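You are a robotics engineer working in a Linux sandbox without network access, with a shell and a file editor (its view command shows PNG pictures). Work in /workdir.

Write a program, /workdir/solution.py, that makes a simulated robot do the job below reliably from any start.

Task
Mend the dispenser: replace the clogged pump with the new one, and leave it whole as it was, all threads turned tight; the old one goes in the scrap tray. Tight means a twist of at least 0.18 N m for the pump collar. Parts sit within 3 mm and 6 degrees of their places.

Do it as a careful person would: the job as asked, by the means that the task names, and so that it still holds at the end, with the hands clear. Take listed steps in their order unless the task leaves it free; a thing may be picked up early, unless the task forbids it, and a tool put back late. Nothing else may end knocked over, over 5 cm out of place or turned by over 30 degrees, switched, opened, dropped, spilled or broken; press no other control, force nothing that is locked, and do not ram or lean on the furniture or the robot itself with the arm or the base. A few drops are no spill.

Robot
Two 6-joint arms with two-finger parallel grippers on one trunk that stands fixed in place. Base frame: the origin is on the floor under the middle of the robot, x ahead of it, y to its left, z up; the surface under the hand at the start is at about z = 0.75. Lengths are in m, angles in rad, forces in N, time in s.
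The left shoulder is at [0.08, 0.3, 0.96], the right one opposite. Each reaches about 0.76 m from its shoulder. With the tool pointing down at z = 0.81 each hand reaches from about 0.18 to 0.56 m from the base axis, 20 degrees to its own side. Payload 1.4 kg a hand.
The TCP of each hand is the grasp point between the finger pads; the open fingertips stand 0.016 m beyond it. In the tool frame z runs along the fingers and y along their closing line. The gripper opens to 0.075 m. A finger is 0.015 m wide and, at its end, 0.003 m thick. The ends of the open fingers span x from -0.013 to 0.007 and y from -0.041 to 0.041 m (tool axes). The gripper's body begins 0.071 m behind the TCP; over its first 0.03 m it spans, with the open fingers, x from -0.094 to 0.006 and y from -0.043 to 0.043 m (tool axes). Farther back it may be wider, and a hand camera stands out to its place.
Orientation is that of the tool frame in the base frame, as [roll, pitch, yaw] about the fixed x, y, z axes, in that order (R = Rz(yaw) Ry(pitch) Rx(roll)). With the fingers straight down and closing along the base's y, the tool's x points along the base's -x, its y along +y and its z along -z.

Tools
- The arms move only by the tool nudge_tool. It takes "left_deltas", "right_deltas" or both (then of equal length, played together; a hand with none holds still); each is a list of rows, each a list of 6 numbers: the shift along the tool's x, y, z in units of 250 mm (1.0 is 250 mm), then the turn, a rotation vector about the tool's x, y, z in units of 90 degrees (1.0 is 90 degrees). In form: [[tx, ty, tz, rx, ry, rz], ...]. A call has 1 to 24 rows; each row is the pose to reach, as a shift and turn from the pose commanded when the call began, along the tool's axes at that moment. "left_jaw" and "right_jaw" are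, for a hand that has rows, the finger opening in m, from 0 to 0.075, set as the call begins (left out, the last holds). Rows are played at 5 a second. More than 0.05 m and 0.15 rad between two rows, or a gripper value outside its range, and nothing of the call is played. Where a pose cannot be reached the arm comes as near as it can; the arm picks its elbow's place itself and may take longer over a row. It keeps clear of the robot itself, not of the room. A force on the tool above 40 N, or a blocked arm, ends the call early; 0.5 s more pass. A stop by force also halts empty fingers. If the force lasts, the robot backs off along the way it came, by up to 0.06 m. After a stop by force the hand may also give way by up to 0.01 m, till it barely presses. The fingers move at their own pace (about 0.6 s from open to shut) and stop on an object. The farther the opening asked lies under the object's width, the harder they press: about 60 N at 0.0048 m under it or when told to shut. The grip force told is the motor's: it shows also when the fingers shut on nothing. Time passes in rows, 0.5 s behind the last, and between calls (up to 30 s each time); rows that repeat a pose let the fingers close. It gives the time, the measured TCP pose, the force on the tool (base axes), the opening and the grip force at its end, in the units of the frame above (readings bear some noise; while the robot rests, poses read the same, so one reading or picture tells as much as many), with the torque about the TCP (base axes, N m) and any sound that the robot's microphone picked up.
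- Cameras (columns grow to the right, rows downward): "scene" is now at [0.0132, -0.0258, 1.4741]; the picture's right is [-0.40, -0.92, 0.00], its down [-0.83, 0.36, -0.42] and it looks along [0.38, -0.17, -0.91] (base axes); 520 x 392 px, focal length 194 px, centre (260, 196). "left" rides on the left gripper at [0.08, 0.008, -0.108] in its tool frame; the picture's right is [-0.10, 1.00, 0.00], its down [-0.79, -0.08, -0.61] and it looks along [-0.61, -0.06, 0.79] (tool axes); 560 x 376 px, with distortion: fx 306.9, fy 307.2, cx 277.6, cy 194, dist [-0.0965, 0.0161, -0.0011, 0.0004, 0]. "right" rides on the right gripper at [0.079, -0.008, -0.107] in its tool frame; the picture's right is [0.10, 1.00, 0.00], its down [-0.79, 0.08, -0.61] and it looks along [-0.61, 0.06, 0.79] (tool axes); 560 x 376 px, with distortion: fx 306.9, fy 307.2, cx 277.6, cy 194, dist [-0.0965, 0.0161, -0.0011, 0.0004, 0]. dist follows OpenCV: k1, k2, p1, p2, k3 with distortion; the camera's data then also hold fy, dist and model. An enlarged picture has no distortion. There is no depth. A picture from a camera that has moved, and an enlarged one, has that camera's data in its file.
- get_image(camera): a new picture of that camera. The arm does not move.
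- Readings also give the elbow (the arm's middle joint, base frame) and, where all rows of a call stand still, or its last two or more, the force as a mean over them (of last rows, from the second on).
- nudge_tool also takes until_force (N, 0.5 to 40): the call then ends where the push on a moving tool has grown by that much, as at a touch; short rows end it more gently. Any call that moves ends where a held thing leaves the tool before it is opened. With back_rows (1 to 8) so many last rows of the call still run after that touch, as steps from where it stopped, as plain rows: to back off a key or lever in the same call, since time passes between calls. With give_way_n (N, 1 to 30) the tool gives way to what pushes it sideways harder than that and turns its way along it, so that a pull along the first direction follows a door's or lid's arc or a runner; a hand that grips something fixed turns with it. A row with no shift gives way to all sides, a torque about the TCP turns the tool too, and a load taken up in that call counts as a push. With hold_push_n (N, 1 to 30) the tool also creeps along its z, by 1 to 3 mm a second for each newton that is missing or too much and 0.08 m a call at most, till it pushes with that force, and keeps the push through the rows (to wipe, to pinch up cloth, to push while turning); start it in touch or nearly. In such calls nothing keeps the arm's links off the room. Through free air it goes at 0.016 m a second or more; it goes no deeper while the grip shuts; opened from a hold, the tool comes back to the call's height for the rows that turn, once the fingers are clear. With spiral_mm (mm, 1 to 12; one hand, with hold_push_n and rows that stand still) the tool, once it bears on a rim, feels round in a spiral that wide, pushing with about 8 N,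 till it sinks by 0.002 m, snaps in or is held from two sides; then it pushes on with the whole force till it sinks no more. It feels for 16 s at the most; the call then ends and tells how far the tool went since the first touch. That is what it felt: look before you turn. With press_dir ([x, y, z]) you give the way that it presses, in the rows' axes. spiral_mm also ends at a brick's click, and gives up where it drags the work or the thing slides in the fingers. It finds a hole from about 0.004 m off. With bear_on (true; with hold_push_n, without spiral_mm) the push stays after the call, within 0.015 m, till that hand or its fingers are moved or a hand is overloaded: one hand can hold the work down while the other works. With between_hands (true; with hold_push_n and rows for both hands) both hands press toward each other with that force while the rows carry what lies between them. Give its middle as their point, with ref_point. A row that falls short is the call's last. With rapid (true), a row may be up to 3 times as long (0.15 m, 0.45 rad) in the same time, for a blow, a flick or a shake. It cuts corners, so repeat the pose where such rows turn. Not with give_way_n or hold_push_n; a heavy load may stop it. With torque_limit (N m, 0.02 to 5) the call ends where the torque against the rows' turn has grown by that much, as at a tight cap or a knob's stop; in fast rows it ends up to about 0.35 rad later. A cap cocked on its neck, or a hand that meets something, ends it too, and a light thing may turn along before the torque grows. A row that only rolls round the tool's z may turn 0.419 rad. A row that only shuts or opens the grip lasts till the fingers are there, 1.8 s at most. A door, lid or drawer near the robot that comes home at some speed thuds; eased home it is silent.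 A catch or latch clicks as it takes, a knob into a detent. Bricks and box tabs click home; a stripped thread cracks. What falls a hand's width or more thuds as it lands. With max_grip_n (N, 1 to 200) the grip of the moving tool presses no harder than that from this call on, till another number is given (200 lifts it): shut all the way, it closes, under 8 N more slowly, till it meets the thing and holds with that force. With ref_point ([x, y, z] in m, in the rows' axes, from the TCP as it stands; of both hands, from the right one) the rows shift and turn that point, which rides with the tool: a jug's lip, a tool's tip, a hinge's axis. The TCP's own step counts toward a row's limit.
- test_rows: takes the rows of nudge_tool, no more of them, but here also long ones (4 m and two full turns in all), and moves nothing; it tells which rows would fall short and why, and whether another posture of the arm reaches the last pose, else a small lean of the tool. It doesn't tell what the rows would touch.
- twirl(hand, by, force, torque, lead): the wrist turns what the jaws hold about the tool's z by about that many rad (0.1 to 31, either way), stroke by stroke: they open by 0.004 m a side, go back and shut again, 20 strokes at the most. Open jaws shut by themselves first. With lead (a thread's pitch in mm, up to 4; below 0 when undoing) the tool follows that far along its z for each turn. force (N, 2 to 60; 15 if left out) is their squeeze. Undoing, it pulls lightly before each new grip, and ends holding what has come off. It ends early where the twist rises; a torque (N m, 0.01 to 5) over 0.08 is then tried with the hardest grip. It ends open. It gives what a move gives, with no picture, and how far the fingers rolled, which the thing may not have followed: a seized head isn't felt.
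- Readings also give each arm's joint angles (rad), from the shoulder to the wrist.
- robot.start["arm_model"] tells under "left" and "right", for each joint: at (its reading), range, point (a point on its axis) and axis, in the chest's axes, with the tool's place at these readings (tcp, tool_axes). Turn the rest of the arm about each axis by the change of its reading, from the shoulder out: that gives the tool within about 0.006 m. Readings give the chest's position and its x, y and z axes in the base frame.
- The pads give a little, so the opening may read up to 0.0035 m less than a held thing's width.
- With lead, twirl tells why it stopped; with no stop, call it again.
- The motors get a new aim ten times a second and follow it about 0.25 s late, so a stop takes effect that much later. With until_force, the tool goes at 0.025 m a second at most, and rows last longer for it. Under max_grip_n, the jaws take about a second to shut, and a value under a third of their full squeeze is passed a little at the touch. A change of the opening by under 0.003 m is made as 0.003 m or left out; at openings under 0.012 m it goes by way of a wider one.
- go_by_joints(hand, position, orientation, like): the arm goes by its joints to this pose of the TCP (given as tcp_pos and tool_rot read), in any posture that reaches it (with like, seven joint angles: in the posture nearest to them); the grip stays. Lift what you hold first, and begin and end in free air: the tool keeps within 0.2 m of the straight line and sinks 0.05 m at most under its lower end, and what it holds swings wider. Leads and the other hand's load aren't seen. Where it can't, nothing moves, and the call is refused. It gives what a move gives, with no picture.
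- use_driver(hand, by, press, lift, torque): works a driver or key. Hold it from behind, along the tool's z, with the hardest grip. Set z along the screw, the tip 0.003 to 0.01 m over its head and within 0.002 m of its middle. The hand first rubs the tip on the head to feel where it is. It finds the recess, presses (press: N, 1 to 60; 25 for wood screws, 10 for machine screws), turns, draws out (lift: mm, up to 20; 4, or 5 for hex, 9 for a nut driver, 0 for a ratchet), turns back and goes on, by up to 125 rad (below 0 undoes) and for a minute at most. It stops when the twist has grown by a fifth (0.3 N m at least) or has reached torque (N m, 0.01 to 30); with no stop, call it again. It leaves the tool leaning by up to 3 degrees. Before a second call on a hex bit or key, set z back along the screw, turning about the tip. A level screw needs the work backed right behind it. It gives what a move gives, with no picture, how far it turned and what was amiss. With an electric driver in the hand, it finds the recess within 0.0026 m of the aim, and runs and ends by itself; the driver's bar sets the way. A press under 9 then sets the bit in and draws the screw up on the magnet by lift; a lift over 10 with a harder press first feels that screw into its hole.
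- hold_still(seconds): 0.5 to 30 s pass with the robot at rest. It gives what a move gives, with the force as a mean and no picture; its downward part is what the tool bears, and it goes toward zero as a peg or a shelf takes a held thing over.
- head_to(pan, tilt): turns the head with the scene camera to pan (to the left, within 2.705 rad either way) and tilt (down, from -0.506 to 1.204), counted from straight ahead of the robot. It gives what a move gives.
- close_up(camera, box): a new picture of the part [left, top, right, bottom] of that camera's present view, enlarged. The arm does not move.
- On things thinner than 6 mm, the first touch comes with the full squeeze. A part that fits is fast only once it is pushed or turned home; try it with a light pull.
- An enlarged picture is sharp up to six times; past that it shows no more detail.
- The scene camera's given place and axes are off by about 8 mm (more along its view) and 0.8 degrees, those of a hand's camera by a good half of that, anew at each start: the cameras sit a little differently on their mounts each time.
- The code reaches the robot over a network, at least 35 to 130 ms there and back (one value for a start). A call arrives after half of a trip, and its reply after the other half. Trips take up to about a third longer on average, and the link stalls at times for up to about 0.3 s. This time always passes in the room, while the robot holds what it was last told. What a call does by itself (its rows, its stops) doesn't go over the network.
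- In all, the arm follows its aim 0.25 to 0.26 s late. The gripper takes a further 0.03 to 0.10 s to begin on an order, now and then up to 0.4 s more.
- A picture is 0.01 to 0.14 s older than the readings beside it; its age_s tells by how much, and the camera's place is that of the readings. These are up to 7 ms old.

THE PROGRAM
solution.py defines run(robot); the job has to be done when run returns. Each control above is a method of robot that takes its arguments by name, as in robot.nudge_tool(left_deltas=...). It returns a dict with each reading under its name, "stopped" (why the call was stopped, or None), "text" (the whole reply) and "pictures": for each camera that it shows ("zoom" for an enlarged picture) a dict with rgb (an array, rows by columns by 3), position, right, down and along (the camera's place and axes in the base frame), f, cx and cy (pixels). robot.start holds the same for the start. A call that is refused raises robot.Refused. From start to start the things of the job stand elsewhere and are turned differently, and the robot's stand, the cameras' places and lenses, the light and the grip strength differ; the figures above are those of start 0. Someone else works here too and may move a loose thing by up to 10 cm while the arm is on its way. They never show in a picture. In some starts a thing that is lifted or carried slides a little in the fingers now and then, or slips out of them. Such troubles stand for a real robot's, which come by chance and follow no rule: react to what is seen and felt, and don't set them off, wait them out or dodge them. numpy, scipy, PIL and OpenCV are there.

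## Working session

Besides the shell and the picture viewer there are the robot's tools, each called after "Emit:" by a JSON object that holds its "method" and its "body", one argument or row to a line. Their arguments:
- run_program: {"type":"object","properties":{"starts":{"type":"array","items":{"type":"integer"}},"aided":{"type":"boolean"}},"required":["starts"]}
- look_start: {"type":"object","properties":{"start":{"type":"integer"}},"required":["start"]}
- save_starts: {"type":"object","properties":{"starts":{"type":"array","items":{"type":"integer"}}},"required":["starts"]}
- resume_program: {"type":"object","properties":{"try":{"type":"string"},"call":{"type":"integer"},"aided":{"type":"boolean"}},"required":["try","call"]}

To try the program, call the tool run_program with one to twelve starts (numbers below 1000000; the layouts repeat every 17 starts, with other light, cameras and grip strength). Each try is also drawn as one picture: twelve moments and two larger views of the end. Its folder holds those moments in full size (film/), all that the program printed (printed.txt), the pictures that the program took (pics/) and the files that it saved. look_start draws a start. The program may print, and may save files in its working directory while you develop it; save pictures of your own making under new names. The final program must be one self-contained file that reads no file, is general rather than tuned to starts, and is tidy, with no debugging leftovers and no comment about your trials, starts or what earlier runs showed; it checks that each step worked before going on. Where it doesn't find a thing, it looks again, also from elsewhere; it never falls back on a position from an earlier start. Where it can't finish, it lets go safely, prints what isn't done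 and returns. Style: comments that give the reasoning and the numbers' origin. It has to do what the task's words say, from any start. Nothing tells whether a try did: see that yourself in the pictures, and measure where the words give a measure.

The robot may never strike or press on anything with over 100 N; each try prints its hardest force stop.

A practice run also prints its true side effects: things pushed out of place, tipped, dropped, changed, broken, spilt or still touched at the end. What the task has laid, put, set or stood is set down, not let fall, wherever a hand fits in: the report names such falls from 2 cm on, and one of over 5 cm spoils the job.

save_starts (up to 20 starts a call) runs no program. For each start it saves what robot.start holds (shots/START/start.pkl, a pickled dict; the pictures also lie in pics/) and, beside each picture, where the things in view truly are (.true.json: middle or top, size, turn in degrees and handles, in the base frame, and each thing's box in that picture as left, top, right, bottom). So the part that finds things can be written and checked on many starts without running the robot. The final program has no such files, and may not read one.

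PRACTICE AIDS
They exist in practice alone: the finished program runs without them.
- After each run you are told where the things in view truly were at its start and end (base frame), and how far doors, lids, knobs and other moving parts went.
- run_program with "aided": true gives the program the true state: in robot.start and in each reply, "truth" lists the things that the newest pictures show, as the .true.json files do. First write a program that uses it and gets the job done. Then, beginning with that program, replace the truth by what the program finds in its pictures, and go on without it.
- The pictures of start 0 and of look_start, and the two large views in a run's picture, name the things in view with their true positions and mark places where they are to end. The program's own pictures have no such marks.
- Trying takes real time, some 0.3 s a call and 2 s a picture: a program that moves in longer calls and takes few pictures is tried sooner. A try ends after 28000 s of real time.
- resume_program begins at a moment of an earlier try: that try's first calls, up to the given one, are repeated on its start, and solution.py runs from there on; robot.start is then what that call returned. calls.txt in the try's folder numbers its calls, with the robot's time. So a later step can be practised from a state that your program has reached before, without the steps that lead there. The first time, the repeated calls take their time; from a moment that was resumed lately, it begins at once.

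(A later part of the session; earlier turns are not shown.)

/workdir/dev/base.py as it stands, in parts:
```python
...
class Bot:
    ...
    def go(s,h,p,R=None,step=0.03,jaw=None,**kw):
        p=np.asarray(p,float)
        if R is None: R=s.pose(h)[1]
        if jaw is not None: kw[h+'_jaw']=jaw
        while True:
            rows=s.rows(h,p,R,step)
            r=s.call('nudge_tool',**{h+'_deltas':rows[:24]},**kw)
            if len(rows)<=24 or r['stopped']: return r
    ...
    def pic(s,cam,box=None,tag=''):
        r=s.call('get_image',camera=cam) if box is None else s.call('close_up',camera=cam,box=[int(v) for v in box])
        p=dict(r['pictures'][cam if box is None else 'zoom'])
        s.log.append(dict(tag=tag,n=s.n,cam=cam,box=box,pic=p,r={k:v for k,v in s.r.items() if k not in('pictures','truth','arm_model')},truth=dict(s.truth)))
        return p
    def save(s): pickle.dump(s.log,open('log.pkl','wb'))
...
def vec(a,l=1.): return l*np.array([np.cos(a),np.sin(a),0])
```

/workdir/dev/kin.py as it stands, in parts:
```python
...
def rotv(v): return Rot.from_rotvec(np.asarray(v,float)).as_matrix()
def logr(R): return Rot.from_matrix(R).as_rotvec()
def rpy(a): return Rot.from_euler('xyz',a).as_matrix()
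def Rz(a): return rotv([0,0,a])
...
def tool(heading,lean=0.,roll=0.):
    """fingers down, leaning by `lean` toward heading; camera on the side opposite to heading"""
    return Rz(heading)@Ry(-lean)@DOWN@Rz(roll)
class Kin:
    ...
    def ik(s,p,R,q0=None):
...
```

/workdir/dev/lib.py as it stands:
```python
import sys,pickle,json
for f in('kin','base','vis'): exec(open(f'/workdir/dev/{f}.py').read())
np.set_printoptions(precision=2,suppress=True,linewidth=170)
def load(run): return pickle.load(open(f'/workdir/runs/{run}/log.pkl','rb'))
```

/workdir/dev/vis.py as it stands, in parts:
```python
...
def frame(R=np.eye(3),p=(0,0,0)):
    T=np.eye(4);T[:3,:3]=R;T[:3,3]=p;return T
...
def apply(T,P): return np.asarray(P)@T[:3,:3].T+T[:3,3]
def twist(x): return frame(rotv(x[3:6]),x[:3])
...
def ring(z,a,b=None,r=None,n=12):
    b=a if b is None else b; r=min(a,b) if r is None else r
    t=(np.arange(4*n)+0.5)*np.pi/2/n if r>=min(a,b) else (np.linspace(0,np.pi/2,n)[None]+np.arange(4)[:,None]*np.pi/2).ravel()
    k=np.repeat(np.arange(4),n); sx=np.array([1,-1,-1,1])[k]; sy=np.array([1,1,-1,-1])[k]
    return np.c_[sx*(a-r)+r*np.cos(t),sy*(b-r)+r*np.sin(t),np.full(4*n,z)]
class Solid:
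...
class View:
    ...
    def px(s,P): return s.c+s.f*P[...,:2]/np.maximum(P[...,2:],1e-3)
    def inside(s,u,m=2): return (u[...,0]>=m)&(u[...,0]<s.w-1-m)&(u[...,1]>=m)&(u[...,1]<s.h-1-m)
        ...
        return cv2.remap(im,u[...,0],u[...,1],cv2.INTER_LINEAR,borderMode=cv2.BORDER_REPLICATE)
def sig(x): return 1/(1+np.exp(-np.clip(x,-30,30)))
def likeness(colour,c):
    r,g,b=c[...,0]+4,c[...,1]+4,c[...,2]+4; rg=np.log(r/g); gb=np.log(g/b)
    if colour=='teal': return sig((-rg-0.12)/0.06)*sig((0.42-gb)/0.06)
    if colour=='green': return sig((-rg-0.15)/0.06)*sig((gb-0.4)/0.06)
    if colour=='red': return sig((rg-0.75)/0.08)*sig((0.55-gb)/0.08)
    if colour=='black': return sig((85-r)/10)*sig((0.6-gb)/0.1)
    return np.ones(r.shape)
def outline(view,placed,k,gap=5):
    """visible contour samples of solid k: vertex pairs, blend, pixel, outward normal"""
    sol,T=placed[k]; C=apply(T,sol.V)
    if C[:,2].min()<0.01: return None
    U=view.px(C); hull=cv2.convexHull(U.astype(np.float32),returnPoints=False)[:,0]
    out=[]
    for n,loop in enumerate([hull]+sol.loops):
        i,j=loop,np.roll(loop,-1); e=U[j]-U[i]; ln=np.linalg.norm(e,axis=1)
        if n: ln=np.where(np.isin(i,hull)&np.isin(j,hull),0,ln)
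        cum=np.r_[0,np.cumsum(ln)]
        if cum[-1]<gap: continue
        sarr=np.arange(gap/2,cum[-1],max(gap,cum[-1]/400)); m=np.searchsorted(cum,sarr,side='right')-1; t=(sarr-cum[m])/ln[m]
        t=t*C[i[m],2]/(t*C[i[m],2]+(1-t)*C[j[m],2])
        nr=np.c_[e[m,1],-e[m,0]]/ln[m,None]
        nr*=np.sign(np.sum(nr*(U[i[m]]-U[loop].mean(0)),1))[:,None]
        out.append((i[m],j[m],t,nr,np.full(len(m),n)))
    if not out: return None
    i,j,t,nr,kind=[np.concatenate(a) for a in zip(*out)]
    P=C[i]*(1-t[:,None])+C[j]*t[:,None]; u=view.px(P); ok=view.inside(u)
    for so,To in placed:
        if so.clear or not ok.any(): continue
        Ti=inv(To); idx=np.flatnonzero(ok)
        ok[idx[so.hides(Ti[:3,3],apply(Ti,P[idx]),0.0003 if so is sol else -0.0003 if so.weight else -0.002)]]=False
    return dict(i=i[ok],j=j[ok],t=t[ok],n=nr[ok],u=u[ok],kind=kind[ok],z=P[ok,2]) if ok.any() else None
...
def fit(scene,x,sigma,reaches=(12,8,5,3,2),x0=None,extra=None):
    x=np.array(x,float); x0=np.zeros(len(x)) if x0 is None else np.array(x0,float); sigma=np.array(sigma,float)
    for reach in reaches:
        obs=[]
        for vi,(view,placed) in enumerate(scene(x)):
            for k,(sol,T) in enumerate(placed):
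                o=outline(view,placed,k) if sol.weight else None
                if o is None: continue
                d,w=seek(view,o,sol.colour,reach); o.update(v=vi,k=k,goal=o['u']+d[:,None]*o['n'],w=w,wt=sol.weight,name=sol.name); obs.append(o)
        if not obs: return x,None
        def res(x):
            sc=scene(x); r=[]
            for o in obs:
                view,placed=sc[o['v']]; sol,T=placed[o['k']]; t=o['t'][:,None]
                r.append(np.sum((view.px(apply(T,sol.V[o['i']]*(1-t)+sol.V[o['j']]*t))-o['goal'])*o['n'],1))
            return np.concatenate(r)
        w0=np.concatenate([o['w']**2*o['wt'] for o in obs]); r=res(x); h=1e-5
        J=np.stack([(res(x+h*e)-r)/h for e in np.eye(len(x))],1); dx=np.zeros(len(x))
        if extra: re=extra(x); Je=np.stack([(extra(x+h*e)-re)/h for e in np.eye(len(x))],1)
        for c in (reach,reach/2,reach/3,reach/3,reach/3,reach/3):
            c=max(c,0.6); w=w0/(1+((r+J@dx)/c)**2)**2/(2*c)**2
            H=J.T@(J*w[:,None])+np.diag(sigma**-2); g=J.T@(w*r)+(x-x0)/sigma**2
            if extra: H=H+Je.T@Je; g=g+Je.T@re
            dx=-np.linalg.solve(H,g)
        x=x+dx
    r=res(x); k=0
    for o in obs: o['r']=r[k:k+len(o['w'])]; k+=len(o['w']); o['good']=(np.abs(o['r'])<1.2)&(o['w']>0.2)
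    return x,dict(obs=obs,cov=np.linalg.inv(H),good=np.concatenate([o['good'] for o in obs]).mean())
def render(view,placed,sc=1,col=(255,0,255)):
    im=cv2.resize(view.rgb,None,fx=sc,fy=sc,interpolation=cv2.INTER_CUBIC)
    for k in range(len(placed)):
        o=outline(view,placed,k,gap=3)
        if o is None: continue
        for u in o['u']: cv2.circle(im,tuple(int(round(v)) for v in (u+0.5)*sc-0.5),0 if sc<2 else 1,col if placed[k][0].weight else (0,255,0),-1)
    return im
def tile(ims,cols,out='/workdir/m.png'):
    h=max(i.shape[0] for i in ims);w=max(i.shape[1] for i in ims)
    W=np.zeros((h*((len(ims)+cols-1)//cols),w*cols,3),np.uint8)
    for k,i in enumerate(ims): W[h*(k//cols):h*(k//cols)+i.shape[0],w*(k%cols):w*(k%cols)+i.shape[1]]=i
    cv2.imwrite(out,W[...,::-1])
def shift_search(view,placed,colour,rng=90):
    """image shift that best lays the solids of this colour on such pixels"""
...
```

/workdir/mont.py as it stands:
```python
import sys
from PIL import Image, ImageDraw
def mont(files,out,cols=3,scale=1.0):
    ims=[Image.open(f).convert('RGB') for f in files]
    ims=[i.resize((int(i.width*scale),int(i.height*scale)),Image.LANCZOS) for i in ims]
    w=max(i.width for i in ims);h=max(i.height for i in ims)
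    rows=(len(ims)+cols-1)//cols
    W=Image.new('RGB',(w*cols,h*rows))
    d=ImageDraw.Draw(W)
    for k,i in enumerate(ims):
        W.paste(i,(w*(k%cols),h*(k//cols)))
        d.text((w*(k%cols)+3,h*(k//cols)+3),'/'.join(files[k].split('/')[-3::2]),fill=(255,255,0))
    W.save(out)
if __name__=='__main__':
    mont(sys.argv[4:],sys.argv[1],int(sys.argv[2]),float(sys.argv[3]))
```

View /workdir/m.png

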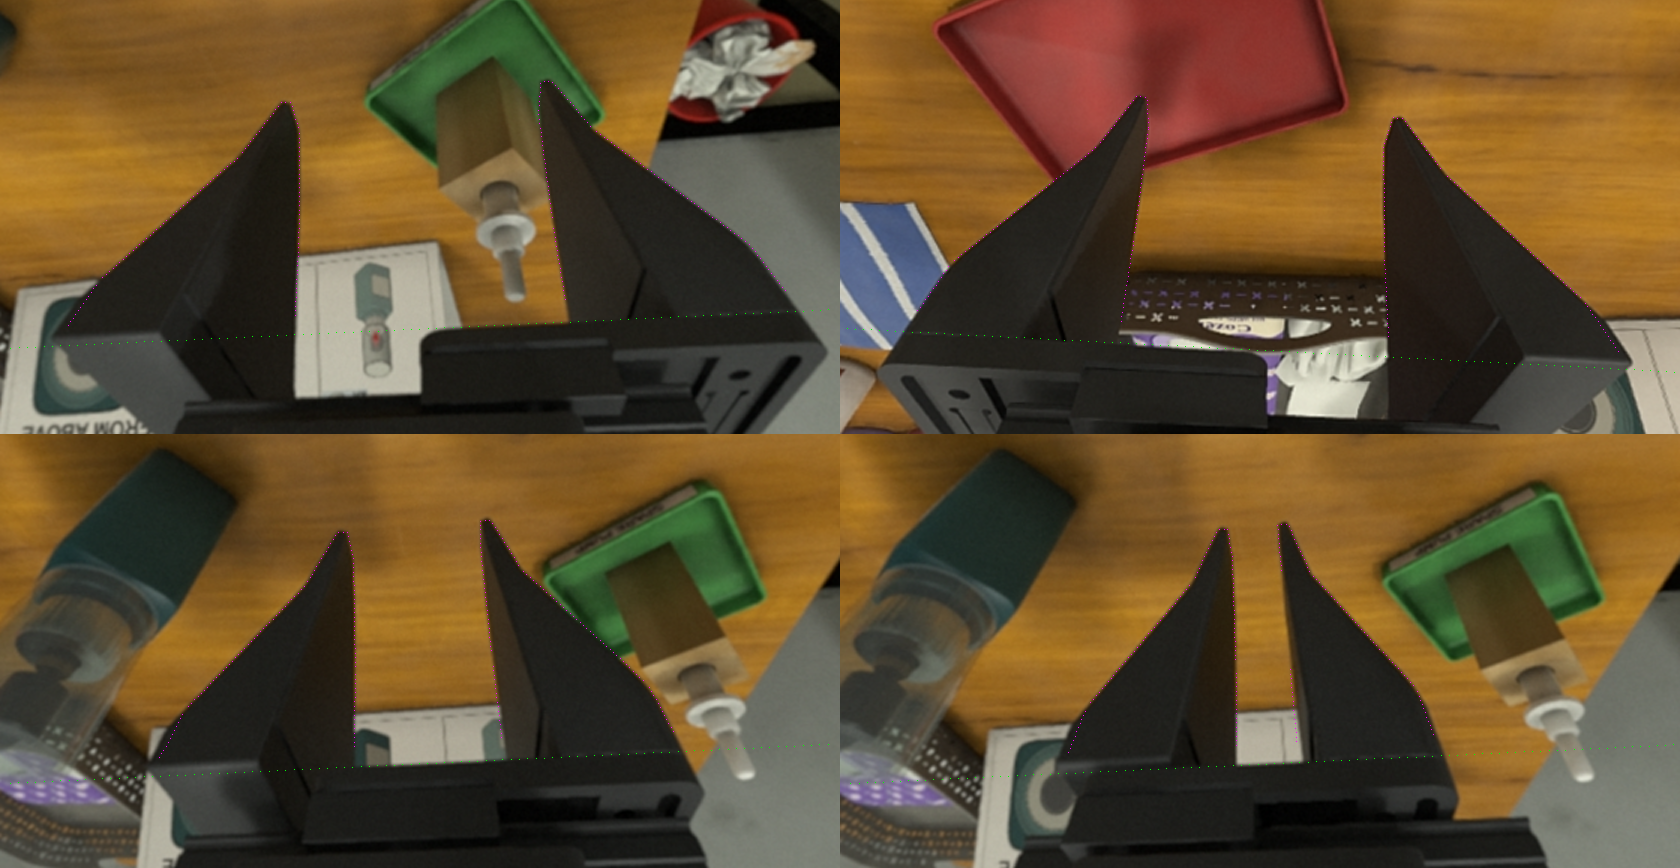

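```bash
cd /workdir
cat > dev/e4.py <<'EOF'
def run(robot):
    b=Bot(robot); D=np.radians; Z=np.array([0,0,1.])
    t=b.truth['hand wash dispenser']; c=np.array(t['centre']); c[2]=0; yaw=D(t['yaw'])
    b.pic('left');b.pic('right')
    for h,sg in(('left',1),('right',-1)):
        b.go(h,[0.36,0.3*sg,0.97],tool(0,D(10)))
    for h,sg in(('left',1),('right',-1)):
        hl=np.arctan2(c[1]-0.3*sg,c[0]-0.06)
        P=[(0.1,0.96,20,0,0),(0.06,0.96,0,0,0),(0.06,0.96,0,40,0),(0.06,0.96,0,80,0),(0.06,0.96,0,-40,0),(0.06,0.96,0,-80,0),(0.06,0.96,0,0,0),(0.09,0.96,-15,0,0),(0.09,0.96,15,50,0),(0.09,0.96,15,-50,0),
           (0.13,0.90,20,0,0),(0.12,0.86,35,0,0),(0.12,0.86,35,35,0),(0.12,0.86,35,-35,0),(0.10,0.84,70,0,0),(0.10,0.84,70,25,0),(0.10,0.84,70,-25,0),(0.10,0.86,55,0,15),(0.13,0.90,20,0,0),(0.1,0.96,20,0,0)]
        for back,z,lean,dh,roll in P:
            a=hl+D(dh); p=c-vec(a,back)+z*Z; R=tool(a,D(lean),D(roll))
            q,e=b.kin[h].ik(p,R,b.q(h))
            if e>2e-3: print('skip',h,back,z,lean,dh); continue
            b.go(h,p,R); b.pic(h)
        b.go(h,[0.33,0.3*sg,0.97],tool(0,D(10)))
    b.log[0]['model']=robot.start['arm_model']
    b.save()
EOF
cat dev/kin.py dev/base.py dev/e4.py > solution.py
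```

```text
(no output)
```

Emit:
{"method": "run_program", "body": {
  "starts": [1,6],
  "aided": true
}}

```text
start 1: the program ran to its end; ended at 73 s after 70 calls; force stops 0; side effects: none; picture: runs/006_start1/film.png
truly, at the start (base frame, m): hand wash dispenser middle [0.407, 0.029, 0.81], turned -51.0 degrees; new pump middle [0.49, 0.33, 0.826], turned -56.0 degrees; pump head middle [0.404, 0.027, 0.904], turned -51.0 degrees; pump collar middle [0.407, 0.029, 0.867], turned -51.0 degrees; dust cover middle [0.407, 0.029, 0.884], turned -51.0 degrees; disp scrap top [0.433, -0.36, 0.754], turned -69.0 degrees; scrap tray middle [0.433, -0.36, 0.759], turned -69.0 degrees; green spares tray middle [0.49, 0.33, 0.793], turned -56.0 degrees; crumpled wet wipe middle [0.694, -0.226, 0.762], its own corners [[0.628, -0.187, 0.778], [0.66, -0.263, 0.753], [0.73, -0.28, 0.77], [0.719, -0.183, 0.753]], 54% lying open; fresh wet wipe middle [0.74, -0.341, 0.76], its own corners [[0.664, -0.322, 0.76], [0.665, -0.36, 0.76], [0.815, -0.36, 0.76], [0.814, -0.322, 0.76]], 65% lying open; pack of wet wipes middle [0.74, -0.342, 0.759]; plastic basket middle [0.773, -0.293, 0.788], turned -90.0 degrees; leaflet middle [0.75, 0.085, 0.883], turned -85.0 degrees; folded wet wipe middle [0.808, -0.22, 0.755], its own corners [[0.775, -0.182, 0.753], [0.774, -0.182, 0.753], [0.775, -0.183, 0.754], [0.776, -0.182, 0.754]], 27% lying open; dish cloth middle [0.643, -0.642, 0.751], its own corners [[0.548, -0.543, 0.751], [0.543, -0.731, 0.751], [0.731, -0.738, 0.751], [0.737, -0.55, 0.751]], 100% lying open
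truly, at the end (base frame, m): hand wash dispenser middle [0.407, 0.029, 0.81], turned -51.0 degrees; new pump middle [0.49, 0.33, 0.826], turned -56.0 degrees; pump head middle [0.404, 0.027, 0.904], turned -51.0 degrees; pump collar middle [0.407, 0.029, 0.867], turned -51.0 degrees; dust cover middle [0.407, 0.029, 0.884], turned -51.0 degrees; clogged pump middle [0.407, 0.029, 0.839], turned -51.0 degrees; disp scrap top [0.433, -0.36, 0.754], turned -69.0 degrees; scrap tray middle [0.433, -0.36, 0.759], turned -69.0 degrees; green spares tray middle [0.49, 0.33, 0.793], turned -56.0 degrees; crumpled wet wipe middle [0.694, -0.226, 0.762], its own corners [[0.628, -0.187, 0.778], [0.66, -0.263, 0.753], [0.73, -0.28, 0.77], [0.719, -0.183, 0.753]], 54% lying open
skip left 0.09 0.96 -15 0
skip right 0.06 0.96 0 0
skip right 0.06 0.96 0 40
skip right 0.06 0.96 0 80
skip right 0.06 0.96 0 -40
skip right 0.06 0.96 0 -80
skip right 0.06 0.96 0 0
skip right 0.09 0.96 -15 0

start 6: the program ran to its end; ended at 78 s after 70 calls; force stops 0; side effects: none; picture: runs/006_start6/film.png
truly, at the start (base frame, m): hand wash dispenser middle [0.408, 0.053, 0.81], turned -99.0 degrees; new pump middle [0.451, 0.292, 0.826], turned -67.0 degrees; pump head middle [0.404, 0.054, 0.904], turned -99.0 degrees; pump collar middle [0.408, 0.053, 0.867], turned -99.0 degrees; dust cover middle [0.408, 0.053, 0.884], turned -99.0 degrees; disp scrap top [0.37, -0.369, 0.754], turned -59.0 degrees; green spares tray middle [0.451, 0.292, 0.793], turned -67.0 degrees; scrap tray middle [0.37, -0.369, 0.759], turned -59.0 degrees; crumpled wet wipe middle [0.644, -0.276, 0.762], its own corners [[0.578, -0.237, 0.778], [0.61, -0.313, 0.753], [0.68,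 -0.33, 0.77], [0.669, -0.233, 0.753]], 54% lying open; fresh wet wipe middle [0.69, -0.391, 0.76], its own corners [[0.614, -0.372, 0.76], [0.615, -0.41, 0.76], [0.765, -0.41, 0.76], [0.764, -0.372, 0.76]], 65% lying open; pack of wet wipes middle [0.69, -0.392, 0.759]; leaflet middle [0.678, 0.12, 0.883], turned -93.0 degrees; plastic basket middle [0.723, -0.343, 0.788], turned -90.0 degrees; folded wet wipe middle [0.758, -0.27, 0.755], its own corners [[0.725, -0.232, 0.753], [0.724, -0.232, 0.753], [0.725, -0.233, 0.754], [0.726, -0.232, 0.754]], 27% lying open
truly, at the end (base frame, m): hand wash dispenser middle [0.408, 0.053, 0.81], turned -99.0 degrees; new pump middle [0.451, 0.292, 0.826], turned -67.0 degrees; pump head middle [0.404, 0.054, 0.904], turned -99.0 degrees; pump collar middle [0.408, 0.053, 0.867], turned -99.0 degrees; dust cover middle [0.408, 0.053, 0.884], turned -99.0 degrees; clogged pump middle [0.408, 0.053, 0.839], turned -99.0 degrees; disp scrap top [0.37, -0.369, 0.754], turned -59.0 degrees; green spares tray middle [0.451, 0.292, 0.793], turned -67.0 degrees; scrap tray middle [0.37, -0.369, 0.759], turned -59.0 degrees; crumpled wet wipe middle [0.644, -0.276, 0.762], its own corners [[0.578, -0.237, 0.778], [0.61, -0.313, 0.753], [0.68, -0.33, 0.77], [0.669, -0.233, 0.753]], 54% lying open; leaflet middle [0.678, 0.12, 0.883], turned -93.0 degrees; fresh wet wipe middle [0.69, -0.391, 0.76], its own corners [[0.614, -0.372, 0.76], [0.615, -0.41, 0.76], [0.765, -0.41, 0.76], [0.764, -0.372, 0.76]], 65% lying open; pack of wet wipes middle [0.69, -0.392, 0.759]; plastic basket middle [0.723, -0.343, 0.788], turned -90.0 degrees
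skip left 0.09 0.96 -15 0
skip right 0.06 0.96 0 0
skip right 0.06 0.96 0 40
skip right 0.06 0.96 0 80
skip right 0.06 0.96 0 -40
skip right 0.06 0.96 0 -80
skip right 0.06 0.96 0 0
skip right 0.09 0.96 -15 0
```

```bash
cd /workdir/dev; cat > models.py <<'EOF'
mm=1e-3
def lathe(name,profile,n=8,**kw): return Solid(name,[ring(z*mm,r*mm,n=n) for z,r in profile],**kw)
def slab(name,profile,n=6,**kw): return Solid(name,[ring(z*mm,a*mm,b*mm,r*mm,n) for z,a,b,r in profile],**kw)
def fingers(w):
    out=[]
    for sg in(-1,1):
        R=[np.array([[6,yi,z],[6,yo,z],[xb,min(yo,yi+3),z],[xb,yi,z]])*mm*[1,sg,1]+[0,sg*w/2,0] for z,yi,yo,xb in
           ((16,0,3.05,-4.8),(-9.9,.58,7.6,-27.5),(-48,1.73,23.5,-54),(-63,2,25,-80))]
        out+=[Solid('finger',R[k:k+2],'black') for k in range(3)]
    out.append(Solid('palm',[ring(z*mm,.05,.075,.001,2)+[-.044,0,0] for z in(-63,-100)],weight=0))
    return out
def mute(S):
    out=[]
    for s in S:
        t=Solid(s.name,[s.V],weight=0,clear=s.clear); out.append(t)
    return out
BODY=[slab('body',[(0,27,27,7.3),(2,29,29,9.3),(91.8,29,29,9.3),(95,27.2,27.2,27.2)],n=8,colour='teal')]
LABEL=[Solid('label',[np.array([[-21.6,y,23.4],[21.6,y,23.4],[21.6,y,69.1],[-21.6,y,69.1]])*mm for y in(-29.2,-29.3)])]
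TOP=[lathe('ring',[(95,23.9),(102,23.9)],weight=.3),lathe('collar',[(107,19.3),(128,19.3)],weight=.3),lathe('head',[(143,11),(165,11)]),lathe('cover',[(95,27),(173,27)],clear=True,weight=.5)]
def tool_pose(r,h): return frame(rpy(r[h+'_tool_rot']),r[h+'_tcp_pos'])
def truth_pose(t): return frame(Rz(np.radians(t['yaw'])),t['centre'][:2]+[t['foot_top_z'][0]])
def mount_of(pic,r,h):
    v=View(pic); M=inv(tool_pose(r,h))@v.read; S=fingers(r[h+'_width'])
    x,info=fit(lambda x:[(v,[(s,inv(M@twist(x))) for s in S])],np.zeros(6),[.005]*3+[.008]*3,(20,14,10,6,4,3,2))
    return M@twist(x)
EOF
sed -i "s/'vis'):/'vis','models'):/" lib.py
cat > a4.py <<'EOF'
from lib import *
run=sys.argv[1]; L=load(run); T=L[0]['truth']
Tb,Ts,Tg=[truth_pose(T[n]) for n in('hand wash dispenser','scrap tray','green spares tray')]
M={h:mount_of(L[k]['pic'],L[k]['r'],h) for k,h in enumerate(('left','right'))}
FI=mute(fingers(.075))
def trays(g):
    return [slab('scrap',[(0,g[0],g[0]-35,g[1]),(17,95,60,g[2]),(18,94.5,59.5,g[2])],colour='red',weight=.3)],[slab('green',[(0,g[3],g[3],g[4]),(g[5],55,55,g[6])],colour='green',weight=.3),slab('block',[(3,g[7],g[8],1),(86,g[7],g[8],1)],weight=.1)]
g0=np.array([92,8,10,52,8,14,10,20,20.])
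E=L[2:]; V=[View(e['pic']) for e in E]; X=[]
def place(k,x,Tb,Ts,Tg,tr):
    e,v=E[k],V[k]; h=e['cam']; Ci=inv(tool_pose(e['r'],h)@twist(x)@M[h])
    return (v,[(s,Ci@Tb) for s in BODY+LABEL+TOP]+[(s,Ci@Ts) for s in tr[0]]+[(s,Ci@Tg) for s in tr[1]]+[(s,inv(M[h])) for s in FI])
tr=trays(g0); SG=[.012]*3+[.06]*3
for k,v in enumerate(V):
    pl=place(k,np.zeros(6),Tb,Ts,Tg,tr)[1]; d=shift_search(v,pl,'teal',70); h=E[k]['cam']
    D=M[h]@frame(rotv([d[1]/v.f,-d[0]/v.f,0]))@inv(M[h]); x=np.r_[D[:3,3],logr(D[:3,:3])]
    x,info=fit(lambda x:[place(k,x,Tb,Ts,Tg,([],[]))],x,SG,(20,14,10,8,6,4))
    x,info=fit(lambda x:[place(k,x,Tb,Ts,Tg,tr)],x,SG,(14,10,8,6,4,3,2)); X.append(x)
X=np.array(X); sel=list(range(0,len(V),2))
def objs(x): return Tb@twist([0,0,0,0,0,x[9]]),Ts@twist([x[10],x[11],0,0,0,x[12]]),Tg@twist([x[13],x[14],0,0,0,x[15]]),trays(g0+x[:9])
def sc(x):
    o=objs(x); return [place(k,x[16+6*i:22+6*i],*o) for i,k in enumerate(sel)]
x,info=fit(sc,np.r_[np.zeros(16),X[sel].ravel()],np.r_[[3]*9,.005,.0004,.0004,.005,.0004,.0004,.005,np.tile(SG,len(sel))],(6,4,3,2))
print(g0+x[:9],x[9:16]*1e3); o=objs(x); out=[]
for k in range(len(V)):
    xx,info=fit(lambda x:[place(k,x,*o)],X[k],SG,(8,6,4,3,2,2)); X[k]=xx
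    h=E[k]['cam']; R=tool_pose(E[k]['r'],h)[:3,:3]
    out.append((h,E[k]['r'],xx,info['cov'],info['good']))
    print(h[0],np.array(E[k]['r'][h+'_joint angles'])[[0,1,3,4,5,6]],'base dp',R@xx[:3]*1e3,'dr',np.degrees(R@xx[3:]),round(info['good'],2))
pickle.dump((out,L[0]['model']),open(run+'.pkl','wb'))
tile([render(*place(k,X[k],*o)) for k in(0,2,4,11,15,20)],3)
EOF
time python3 a4.py 006_start6 > o6.txt; python3 a4.py 006_start1; head -1 o6.txt
```

```text
[91.8   8.02 10.   51.56  7.99 14.58 10.07 19.66 19.85] [ 0.3   0.   -0.    0.18 -0.03 -0.    0.04]
l [ 0.66  0.11  1.79  0.9   1.56 -0.  ] base dp [ -2.56 -14.1   -0.72] dr [-1.47 -0.66 -1.49] 0.47
l [0.67 0.62 1.08 1.44 1.58 0.  ] base dp [ -4.1  -15.53   5.21] dr [-2.82 -2.04 -0.78] 0.72
l [0.68 0.65 1.06 1.44 1.57 0.72] base dp [ -1.47 -13.11   4.38] dr [-3.52 -1.84 -1.81] 0.49
l [0.7  0.68 0.99 1.47 1.56 1.44] base dp [ -0.91 -15.54 -10.34] dr [-3.06  1.   -0.66] 0.25
l [ 0.65  0.64  1.06  1.45  1.57 -0.72] base dp [ -2.91 -12.51   8.82] dr [-1.59 -2.16 -0.68] 0.53
l [ 0.62  0.68  0.97  1.48  1.57 -1.43] base dp [ 3.87 -5.35  2.74] dr [-2.32 -1.83  0.81] 0.34
l [ 0.66  0.62  1.1   1.42  1.57 -0.  ] base dp [ -4.05 -15.61   3.75] dr [-2.65 -2.17 -0.6 ] 0.73
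l [0.85 0.42 1.37 1.21 1.8  1.04] base dp [ -5.41 -17.83  -8.08] dr [-3.06 -0.32 -1.68] 0.32
l [ 0.48  0.4   1.39  1.21  1.35 -1.04] base dp [-1.85 -7.63  9.97] dr [-3.05 -4.71 -1.24] 0.69
l [ 0.65  0.06  2.08  0.66  1.56 -0.01] base dp [ -5.93 -10.75  10.72] dr [-2.01 -1.87 -1.7 ] 0.54
l [ 0.67 -0.04  2.45  0.13  1.57  0.  ] base dp [-10.03  -8.74  17.9 ] dr [-2.11 -2.8  -1.4 ] 0.63
l [1.01 0.17 2.19 0.39 2.07 0.85] base dp [-12.1  -18.67   9.02] dr [-3.55 -1.96 -0.17] 0.62
l [ 0.32  0.17  2.18  0.41  1.09 -0.85] base dp [-3.99 -2.21 11.64] dr [-2.3  -5.92 -1.12] 0.75
l [ 0.66  0.3   2.95 -1.33  1.57 -0.01] base dp [-13.86  -1.17   1.29] dr [ 0.51 -0.85 -1.95] 0.26
l [ 1.    0.28  2.83 -1.1   2.24  0.24] base dp [-18.71  -5.59  18.13] dr [-2.35 -3.04 -0.46] 0.82
l [ 0.26  0.36  2.76 -1.06  0.76 -0.32] base dp [-8.69 -0.06  2.43] dr [-0.54 -0.49 -0.85] 0.25
l [ 0.7  -0.07  2.74 -0.5   1.61 -0.25] base dp [-9.45 -6.76  5.35] dr [ 0.14 -0.56 -2.05] 0.36
l [0.67 0.04 2.09 0.66 1.58 0.  ] base dp [ -5.33 -12.93   5.02] dr [-1.38 -1.07 -2.14] 0.47
l [0.67 0.11 1.81 0.88 1.57 0.01] base dp [ -4.05 -13.64  -3.1 ] dr [-1.88 -1.2  -1.51] 0.52
r [ 0.75  0.24  1.61  0.94  1.56 -0.  ] base dp [ -1.49 -10.11   0.4 ] dr [-1.16  1.42 -3.26] 0.71
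r [ 0.6   0.58  1.14  1.28  1.35 -1.02] base dp [ 2.59 -9.6   0.9 ] dr [-1.48  1.14 -1.21] 0.65
r [0.92 0.58 1.13 1.3  1.79 1.02] base dp [-0.6  -5.28 -0.86] dr [-1.42 -0.36 -3.57] 0.59
r [ 0.76  0.2   1.93  0.67  1.57 -0.01] base dp [-2.82 -9.   -1.58] dr [-1.44  1.32 -3.81] 0.79
r [0.76 0.1  2.31 0.13 1.57 0.  ] base dp [ 6.59 -2.95  3.38] dr [ 1.53 -0.67 -2.95] 0.39
r [ 0.46  0.29  2.03  0.41  1.09 -0.81] base dp [ -2.77 -10.15  -2.03] dr [-1.26  3.36 -3.35] 0.76
r [1.07 0.3  2.02 0.41 2.04 0.81] base dp [-0.38 -8.51 -3.94] dr [-0.34  0.15 -3.84] 0.64
r [ 1.02  0.18  2.34 -0.09  2.02  0.52] base dp [-2.81 -8.33 -5.93] dr [ 0.28  1.09 -3.07] 0.71
r [ 1.01  0.18  2.35 -0.09  2.01  0.52] base dp [-2.66 -8.53 -5.79] dr [ 0.18  1.25 -3.12] 0.72
r [ 1.01  0.18  2.35 -0.09  2.01  0.52] base dp [-2.56 -8.56 -5.83] dr [ 0.23  1.19 -3.08] 0.73
r [ 0.71  0.07  2.59 -0.48  1.53  0.24] base dp [ -2.04 -10.23   4.84] dr [ 0.68  3.06 -1.97] 0.52
r [ 0.76  0.17  1.96  0.65  1.56 -0.01] base dp [-2.18 -9.56 -0.73] dr [-1.14  1.39 -4.08] 0.8
r [0.76 0.25 1.62 0.92 1.57 0.  ] base dp [-1.11 -9.73 -0.09] dr [-0.92  1.29 -3.12] 0.68
[91.38  8.04  9.97 51.26  8.01 14.4  10.19 20.53 20.27] [-0.15  0.   -0.03  0.35 -0.01  0.01  0.01]
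real	0m6.942s
user	0m7.425s
sys	0m0.200s
```

```bash
cd /workdir/dev; sed -i 's/for k in(0,2,4,11,15,20)/for k in(0,3,7,13,17,23)/' a4.py; python3 a4.py 006_start1 >/dev/null
```

```text
(no output)
```

View /workdir/m.png

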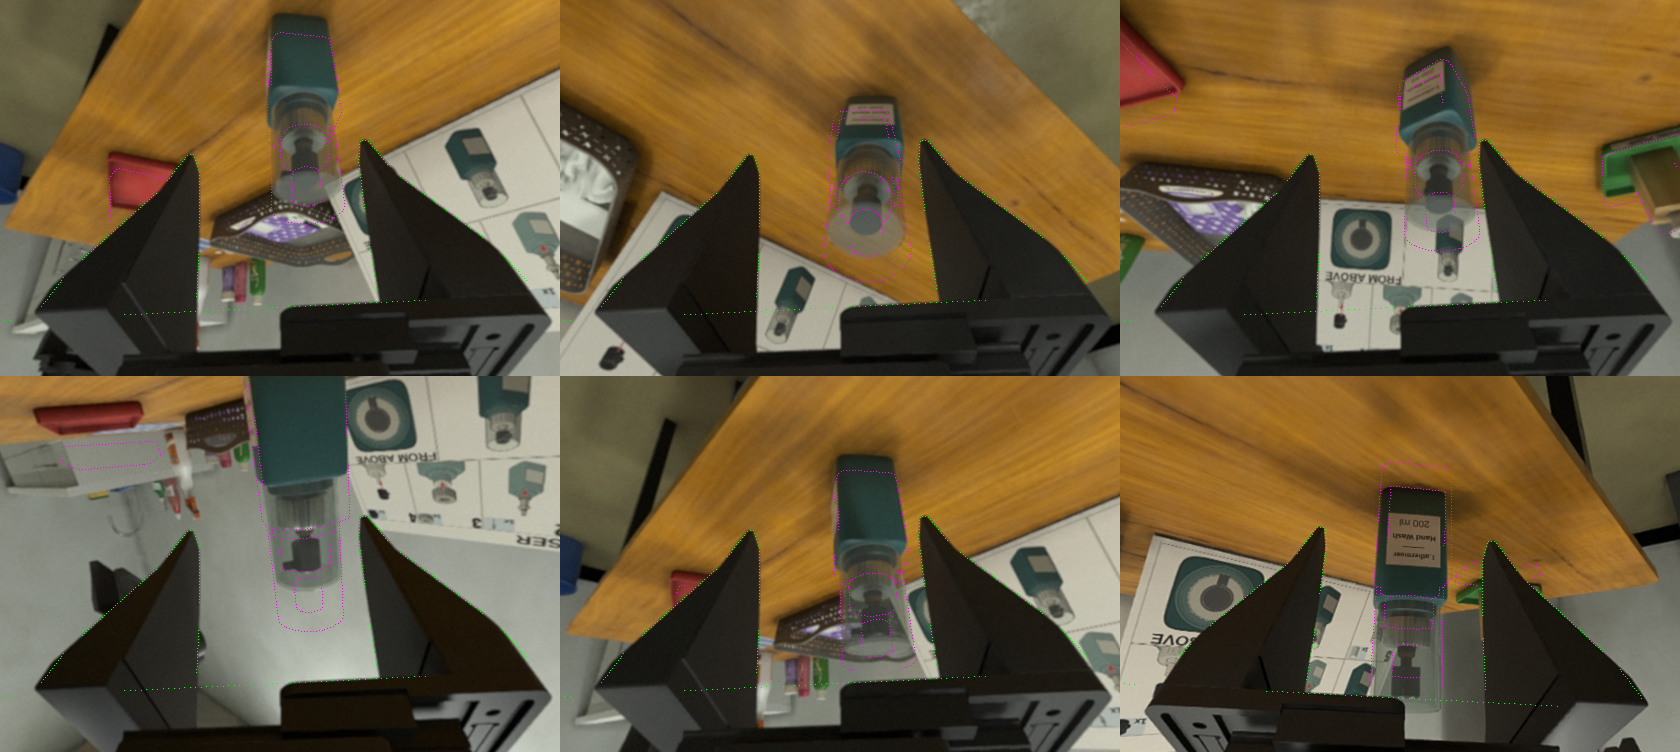

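```bash
cd /workdir/dev; cat >> vis.py <<'EOF'
def edge_map(view,colour,b,cache):
    """how much each pixel (half size) looks like an edge with outward normal in bin b of 16"""
    if 'g' not in cache:
        im=cv2.GaussianBlur(cv2.resize(view.rgb,None,fx=.5,fy=.5,interpolation=cv2.INTER_AREA).astype(np.float32),(0,0),0.6)
        lum=im.mean(2,keepdims=True)+25
        cache['im']=im; cache['g']=[cv2.Sobel(im,-1,*d,ksize=3)/8/lum for d in((1,0),(0,1))]
    if (colour,b) not in cache:
        gx,gy=cache['g']; c,s=np.cos(b*np.pi/8),np.sin(b*np.pi/8)
        if (None,b%8) in cache and colour is None: return cache[None,b%8]
        e=np.maximum(np.linalg.norm(c*gx+s*gy,axis=2)-1.2*np.linalg.norm(c*gy-s*gx,axis=2),0); e=e/(e+0.05)
        if colour:
            if colour not in cache: cache[colour]=likeness(colour,cache['im']).astype(np.float32)
            sh=lambda k:cv2.warpAffine(cache[colour],np.float32([[1,0,-k*c],[0,1,-k*s]]),e.shape[::-1],borderMode=cv2.BORDER_REPLICATE)
            e=1.5*e*(0.15+0.85*sh(-1.5))*(1-0.7*sh(1.5))
        e=cv2.GaussianBlur(cv2.dilate(e.astype(np.float32),np.ones((2,2),np.uint8)),(0,0),0.7)
        cache[colour,b]=e-0.6*cv2.blur(e,(13,13))
    return cache[colour,b]
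def search(scene,x,sigma,rng,scales=(1,),turns=(0,),keep=3,x0=None):
    """start guesses: the outline is slid, scaled and turned over the picture"""
    x=np.array(x,float); view,placed=scene(x)[0]; S=[]; x0=x if x0 is None else x0
    for k,(sol,T) in enumerate(placed):
        o=outline(view,placed,k,gap=6,margin=-rng/2,still=True) if sol.weight else None
        if o: S.append((k,o))
    if not S: return [x]
    def pts(x):
        view,placed=scene(x)[0]
        return np.concatenate([view.px(apply(placed[k][1],placed[k][0].V[o['i']]*(1-o['t'][:,None])+placed[k][0].V[o['j']]*o['t'][:,None])) for k,o in S])
    u=pts(x); R=int(rng/2); pad=3*R+20; maps=[]; padded={}; cache=view.__dict__.setdefault('cache',{})
    for k,o in S:
        for n,kind in zip(o['n'],o['kind']):
            key=(placed[k][0].colour if kind==0 else None,int(round(np.arctan2(n[1],n[0])/(np.pi/8)))%16)
            if key not in padded: padded[key]=np.pad(edge_map(view,*key,cache)*view.free(placed),pad)
            maps.append((padded[key],placed[k][0].weight))
    mid=u.mean(0); found=[]
    for sc in scales:
        for a in turns:
            uu=mid+sc*(u-mid)@Rz(a)[:2,:2].T; acc=np.zeros((2*R+1,2*R+1),np.float32)
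            for (m,w),(i,j) in zip(maps,np.round(uu/2+0.25).astype(int)+pad):
                c=m[max(j-R,0):j+R+1,max(i-R,0):i+R+1]
                if c.shape==acc.shape: acc+=w*c
            for _ in range(2):
                j,i=np.unravel_index(acc.argmax(),acc.shape); found.append((acc[j,i],uu+2*np.array([i-R,j-R]))); acc[max(j-3,0):j+4,max(i-3,0):i+4]=-1e9
    found.sort(key=lambda f:-f[0]); out=[]; goals=[]; sigma=np.array(sigma,float)
    for score,goal in found:
        if any(np.linalg.norm(goal-g,axis=1).mean()<6 for g in goals): continue
        goals.append(goal); y=x.copy()
        for _ in range(3):
            r=(pts(y)-goal).ravel(); J=np.stack([((pts(y+1e-5*e)-goal).ravel()-r)/1e-5 for e in np.eye(len(x))],1); w=10/len(r)/4
            y=y-np.linalg.solve(w*J.T@J+np.diag(sigma**-2),w*J.T@r+(y-x0)/sigma**2)
        out.append(y)
        if len(out)==keep: break
    return out
def locate(scene,x,sigma,rng,scales=(1,),turns=(0,),keep=3,x0=None):
    fits=[fit(scene,y,sigma,(6,4,3,2),x0=x0) for y in search(scene,x,sigma,rng,scales,turns,keep,x0)]
    return max(fits,key=lambda f:f[1]['score'] if f[1] else -1)
EOF
python3 - <<'EOF'
s=open('vis.py').read()
s=s.replace("def outline(view,placed,k,gap=5):","def outline(view,placed,k,gap=5,margin=2,still=False):")
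s=s.replace("ok=view.inside(u)\n","ok=view.inside(u,margin)\n")
s=s.replace("if so.clear or not ok.any(): continue","if so.clear or not ok.any() or (still and so.name in('finger','palm')): continue")
s=s.replace("good=np.concatenate([o['good'] for o in obs]).mean())","good=np.concatenate([o['good'] for o in obs]).mean(),score=sum((o['good']*o['w']).sum()*o['wt'] for o in obs))")
s=s.replace("def sig(x)","""    def free(s,placed):
        if 'free' not in s.cache:
            m=np.ones((s.h//2,s.w//2),np.uint8)
            for sol,T in placed:
                if sol.name in('finger','palm'): cv2.fillConvexPoly(m,cv2.convexHull((s.px(apply(T,sol.V))/2).astype(np.int32)),0)
            s.cache['free']=cv2.erode(m,np.ones((5,5),np.uint8)).astype(np.float32)
        return s.cache['free']
def sig(x)""")
open('vis.py','w').write(s)
s=open('a4.py').read()
a=s.index("    pl=place(k,np.zeros(6)"); b=s.index("    x,info=fit(lambda x:[place(k,x,Tb,Ts,Tg,tr)]")
s=s[:a]+"    x,info=locate(lambda x:[place(k,x,Tb,Ts,Tg,([],[]))],np.zeros(6),SG,80,(.88,.94,1,1.06,1.13),(-.07,0,.07))\n"+s[b:]
open('a4.py','w').write(s)
EOF
time python3 a4.py 006_start6 | cut -c1-150;  python3 a4.py 006_start1
```

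```text
[91.52  8.05 10.01 51.25  8.01 14.46 10.17 20.48 20.23] [ 0.2  -0.   -0.04  0.41 -0.01  0.01  0.01]
l [0.62 0.04 1.85 0.91 1.57 0.  ] base dp [-7.38 -4.4   6.1 ] dr [-2.01 -1.92  0.27] 0.69
l [0.62 0.56 1.18 1.4  1.58 0.  ] base dp [-5.27 -7.19  2.95] dr [-2.06 -2.01  0.49] 0.64
l [0.64 0.58 1.16 1.4  1.57 0.72] base dp [-3.88 -5.7   2.72] dr [-1.97 -1.17  0.5 ] 0.63
l [0.65 0.61 1.1  1.43 1.57 1.44] base dp [-5.11 -8.86  5.52] dr [-1.97 -1.87  0.03] 0.65
l [ 0.6   0.59  1.14  1.41  1.57 -0.72] base dp [-3.21 -6.49  6.68] dr [ 0.11 -0.17  0.44] 0.59
l [ 0.58  0.6   1.11  1.42  1.57 -1.43] base dp [-2.76 -4.88  5.48] dr [-2.04 -2.04  0.16] 0.68
l [ 0.61  0.57  1.19  1.4   1.57 -0.01] base dp [-5.2  -5.74  2.86] dr [-2.02 -1.78  0.61] 0.63
l [0.81 0.36 1.46 1.19 1.8  1.04] base dp [-6.41 -6.71  4.52] dr [-2.47 -0.46 -0.64] 0.57
l [ 0.43  0.35  1.47  1.19  1.34 -1.04] base dp [-2.74 -0.76  7.34] dr [-1.75 -2.36  0.08] 0.75
l [ 0.61  0.    2.15  0.65  1.56 -0.01] base dp [-2.07 -4.58  6.88] dr [-1.37 -0.3  -0.8 ] 0.57
l [ 0.62 -0.09  2.49  0.13  1.58  0.  ] base dp [-6.71 -1.72  9.15] dr [-1.17 -0.67 -1.24] 0.66
l [0.97 0.12 2.23 0.39 2.07 0.86] base dp [-10.22  -5.25   3.79] dr [-2.13 -0.33 -0.44] 0.76
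l [ 0.27  0.13  2.23  0.39  1.09 -0.86] base dp [-3.42  1.28  6.64] dr [-1.73 -2.67 -0.47] 0.75
l [ 0.61  0.25  3.01 -1.33  1.55 -0.  ] base dp [-12.78   2.51  10.4 ] dr [-1.48 -2.6  -1.36] 0.77
l [ 0.96  0.25  2.9  -1.16  2.18  0.25] base dp [-13.89  -1.01   8.57] dr [-1.25 -1.52 -0.18] 0.81
l [ 0.17  0.27  2.81 -0.98  0.76 -0.39] base dp [-9.82  5.8   9.51] dr [-1.15 -2.84 -0.94] 0.85
l [ 0.65 -0.12  2.79 -0.49  1.59 -0.24] base dp [-10.28   1.16   9.62] dr [-1.51 -1.87 -1.17] 0.71
l [ 0.62 -0.02  2.16  0.64  1.58  0.01] base dp [-2.94 -5.61  6.89] dr [-1.25 -0.68 -1.  ] 0.56
l [0.62 0.05 1.85 0.89 1.58 0.01] base dp [-7.95 -5.76  6.07] dr [-2.   -2.05  0.06] 0.65
r [0.79 0.31 1.53 0.95 1.57 0.01] base dp [-3.73 -8.1   0.97] dr [-0.86 -0.5   0.85] 0.69
r [ 0.64  0.66  1.    1.34  1.35 -1.02] base dp [-0.32 -6.42  1.45] dr [0.02 0.06 0.58] 0.56
r [0.95 0.68 0.97 1.36 1.79 1.01] base dp [-2.32 -2.83  1.92] dr [-1.61  0.6   0.59] 0.62
r [0.8  0.25 1.86 0.69 1.58 0.01] base dp [-4.3  -7.27 -1.44] dr [-1.06 -0.34  1.18] 0.7
r [ 0.79  0.16  2.23  0.13  1.57 -0.  ] base dp [-3.87 -8.11 -3.14] dr [-1.39 -0.4   1.05] 0.64
r [ 0.51  0.34  1.96  0.42  1.11 -0.79] base dp [-3.34 -7.26  0.2 ] dr [-1.52 -0.4   0.41] 0.81
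r [1.07 0.35 1.95 0.43 2.03 0.79] base dp [-2.85 -6.71 -1.82] dr [-2.44  0.51  0.65] 0.52
r [ 0.8   0.37  2.73 -1.19  1.59  0.01] base dp [-3.05 -8.1  -4.61] dr [-2.49 -0.64  0.26] 0.67
r [ 0.44  0.41  2.55 -0.91  0.84 -0.34] base dp [-2.37 -4.5  -2.39] dr [-1.49 -0.65 -0.39] 0.64
r [ 1.14  0.41  2.55 -0.91  2.3   0.33] base dp [-2.67 -8.74 -4.52] dr [-3.16 -0.02  0.64] 0.61
r [ 0.76  0.15  2.51 -0.47  1.54  0.24] base dp [-3.78 -8.   -4.05] dr [-2.34 -0.22  0.73] 0.63
r [0.79 0.23 1.88 0.67 1.57 0.01] base dp [-3.37 -8.16 -1.09] dr [-0.7  -0.42  1.03] 0.65
r [ 0.79  0.32  1.54  0.93  1.57 -0.  ] base dp [-3.27 -8.12  1.15] dr [-0.71 -0.43  0.95] 0.7
[91.83  7.97 10.02 51.47  8.   14.46 10.03 19.58 19.82] [ 0.59  0.   -0.    0.17 -0.02 -0.    0.02]
l [ 0.66  0.11  1.79  0.9   1.56 -0.  ] base dp [ -2.81 -10.74  15.46] dr [-2.17 -1.26 -2.75] 0.7
l [0.67 0.62 1.08 1.44 1.58 0.  ] base dp [ -3.77 -15.79   5.45] dr [-2.63 -1.78 -0.75] 0.73
l [0.68 0.65 1.06 1.44 1.57 0.72] base dp [ -0.57 -15.84   3.31] dr [-2.86 -2.18  0.33] 0.44
l [0.7  0.68 0.99 1.47 1.56 1.44] base dp [ -5.62 -15.63   6.58] dr [-3.8  -4.01 -0.4 ] 0.71
l [ 0.65  0.64  1.06  1.45  1.57 -0.72] base dp [ -2.91 -12.51   8.82] dr [-1.59 -2.15 -0.67] 0.53
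l [ 0.62  0.68  0.97  1.48  1.57 -1.43] base dp [ -0.5  -10.15  10.59] dr [-3.47 -2.98 -0.44] 0.49
l [ 0.66  0.62  1.1   1.42  1.57 -0.  ] base dp [ -3.83 -15.76   3.93] dr [-2.53 -1.99 -0.59] 0.74
l [0.85 0.42 1.37 1.21 1.8  1.04] base dp [ -8.64 -17.2    6.69] dr [-4.39 -2.55 -1.11] 0.56
l [ 0.48  0.4   1.39  1.21  1.35 -1.04] base dp [-1.86 -7.62  9.97] dr [-3.05 -4.72 -1.24] 0.69
l [ 0.65  0.06  2.08  0.66  1.56 -0.01] base dp [ -6.44 -11.1   13.98] dr [-2.18 -2.19 -1.44] 0.63
l [ 0.67 -0.04  2.45  0.13  1.57  0.  ] base dp [-10.08  -8.85  17.8 ] dr [-2.12 -2.84 -1.35] 0.63
l [1.01 0.17 2.19 0.39 2.07 0.85] base dp [-15.22 -18.29   7.64] dr [-3.65 -2.63 -0.37] 0.66
l [ 0.32  0.17  2.18  0.41  1.09 -0.85] base dp [-3.97 -2.22 11.64] dr [-2.3  -5.91 -1.12] 0.74
l [ 0.66  0.3   2.95 -1.33  1.57 -0.01] base dp [-18.21  -1.19  22.35] dr [-2.25 -5.55 -0.62] 0.8
l [ 1.    0.28  2.83 -1.1   2.24  0.24] base dp [-18.74  -5.61  18.12] dr [-2.35 -3.05 -0.45] 0.82
l [ 0.26  0.36  2.76 -1.06  0.76 -0.32] base dp [-15.5    3.51  17.93] dr [-1.17 -6.7  -0.76] 0.8
l [ 0.7  -0.07  2.74 -0.5   1.61 -0.25] base dp [-13.45  -4.48  23.  ] dr [-1.42 -3.09 -1.87] 0.69
l [0.67 0.04 2.09 0.66 1.58 0.  ] base dp [ -7.04 -12.56  14.76] dr [-2.05 -2.08 -1.8 ] 0.66
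l [0.67 0.11 1.81 0.88 1.57 0.01] base dp [ -0.87 -13.94   5.64] dr [-1.76 -1.04 -2.43] 0.46
r [ 0.75  0.24  1.61  0.94  1.56 -0.  ] base dp [-1.38 -9.8   0.24] dr [-1.17  1.41 -3.31] 0.71
r [ 0.6   0.58  1.14  1.28  1.35 -1.02] base dp [ 2.28 -9.97  1.04] dr [-1.47  1.18 -1.46] 0.65
r [0.92 0.58 1.13 1.3  1.79 1.02] base dp [-0.54 -5.29 -0.86] dr [-1.42 -0.34 -3.56] 0.59
r [ 0.76  0.2   1.93  0.67  1.57 -0.01] base dp [-2.75 -9.04 -1.55] dr [-1.45  1.33 -3.78] 0.78
r [0.76 0.1  2.31 0.13 1.57 0.  ] base dp [ -3.66 -10.86  -4.01] dr [-0.62  2.16 -3.42] 0.77
r [ 0.46  0.29  2.03  0.41  1.09 -0.81] base dp [ -2.74 -10.13  -2.04] dr [-1.26  3.36 -3.33] 0.76
r [1.07 0.3  2.02 0.41 2.04 0.81] base dp [-0.38 -8.53 -3.89] dr [-0.35  0.18 -3.83] 0.65
r [ 1.02  0.18  2.34 -0.09  2.02  0.52] base dp [-2.8  -8.36 -5.89] dr [ 0.27  1.11 -3.06] 0.71
r [ 1.01  0.18  2.35 -0.09  2.01  0.52] base dp [-2.65 -8.57 -5.76] dr [ 0.17  1.26 -3.1 ] 0.72
r [ 1.01  0.18  2.35 -0.09  2.01  0.52] base dp [-2.54 -8.6  -5.79] dr [ 0.22  1.21 -3.06] 0.72
r [ 0.71  0.07  2.59 -0.48  1.53  0.24] base dp [-3.29 -9.24 -6.19] dr [ 0.28  3.2  -2.89] 0.8
r [ 0.76  0.17  1.96  0.65  1.56 -0.01] base dp [-2.06 -9.46 -0.76] dr [-1.14  1.4  -4.07] 0.82
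r [0.76 0.25 1.62 0.92 1.57 0.  ] base dp [-1.09 -9.69 -0.07] dr [-0.93  1.29 -3.12] 0.68
real	0m10.561s
user	0m10.823s
sys	0m0.433s
```

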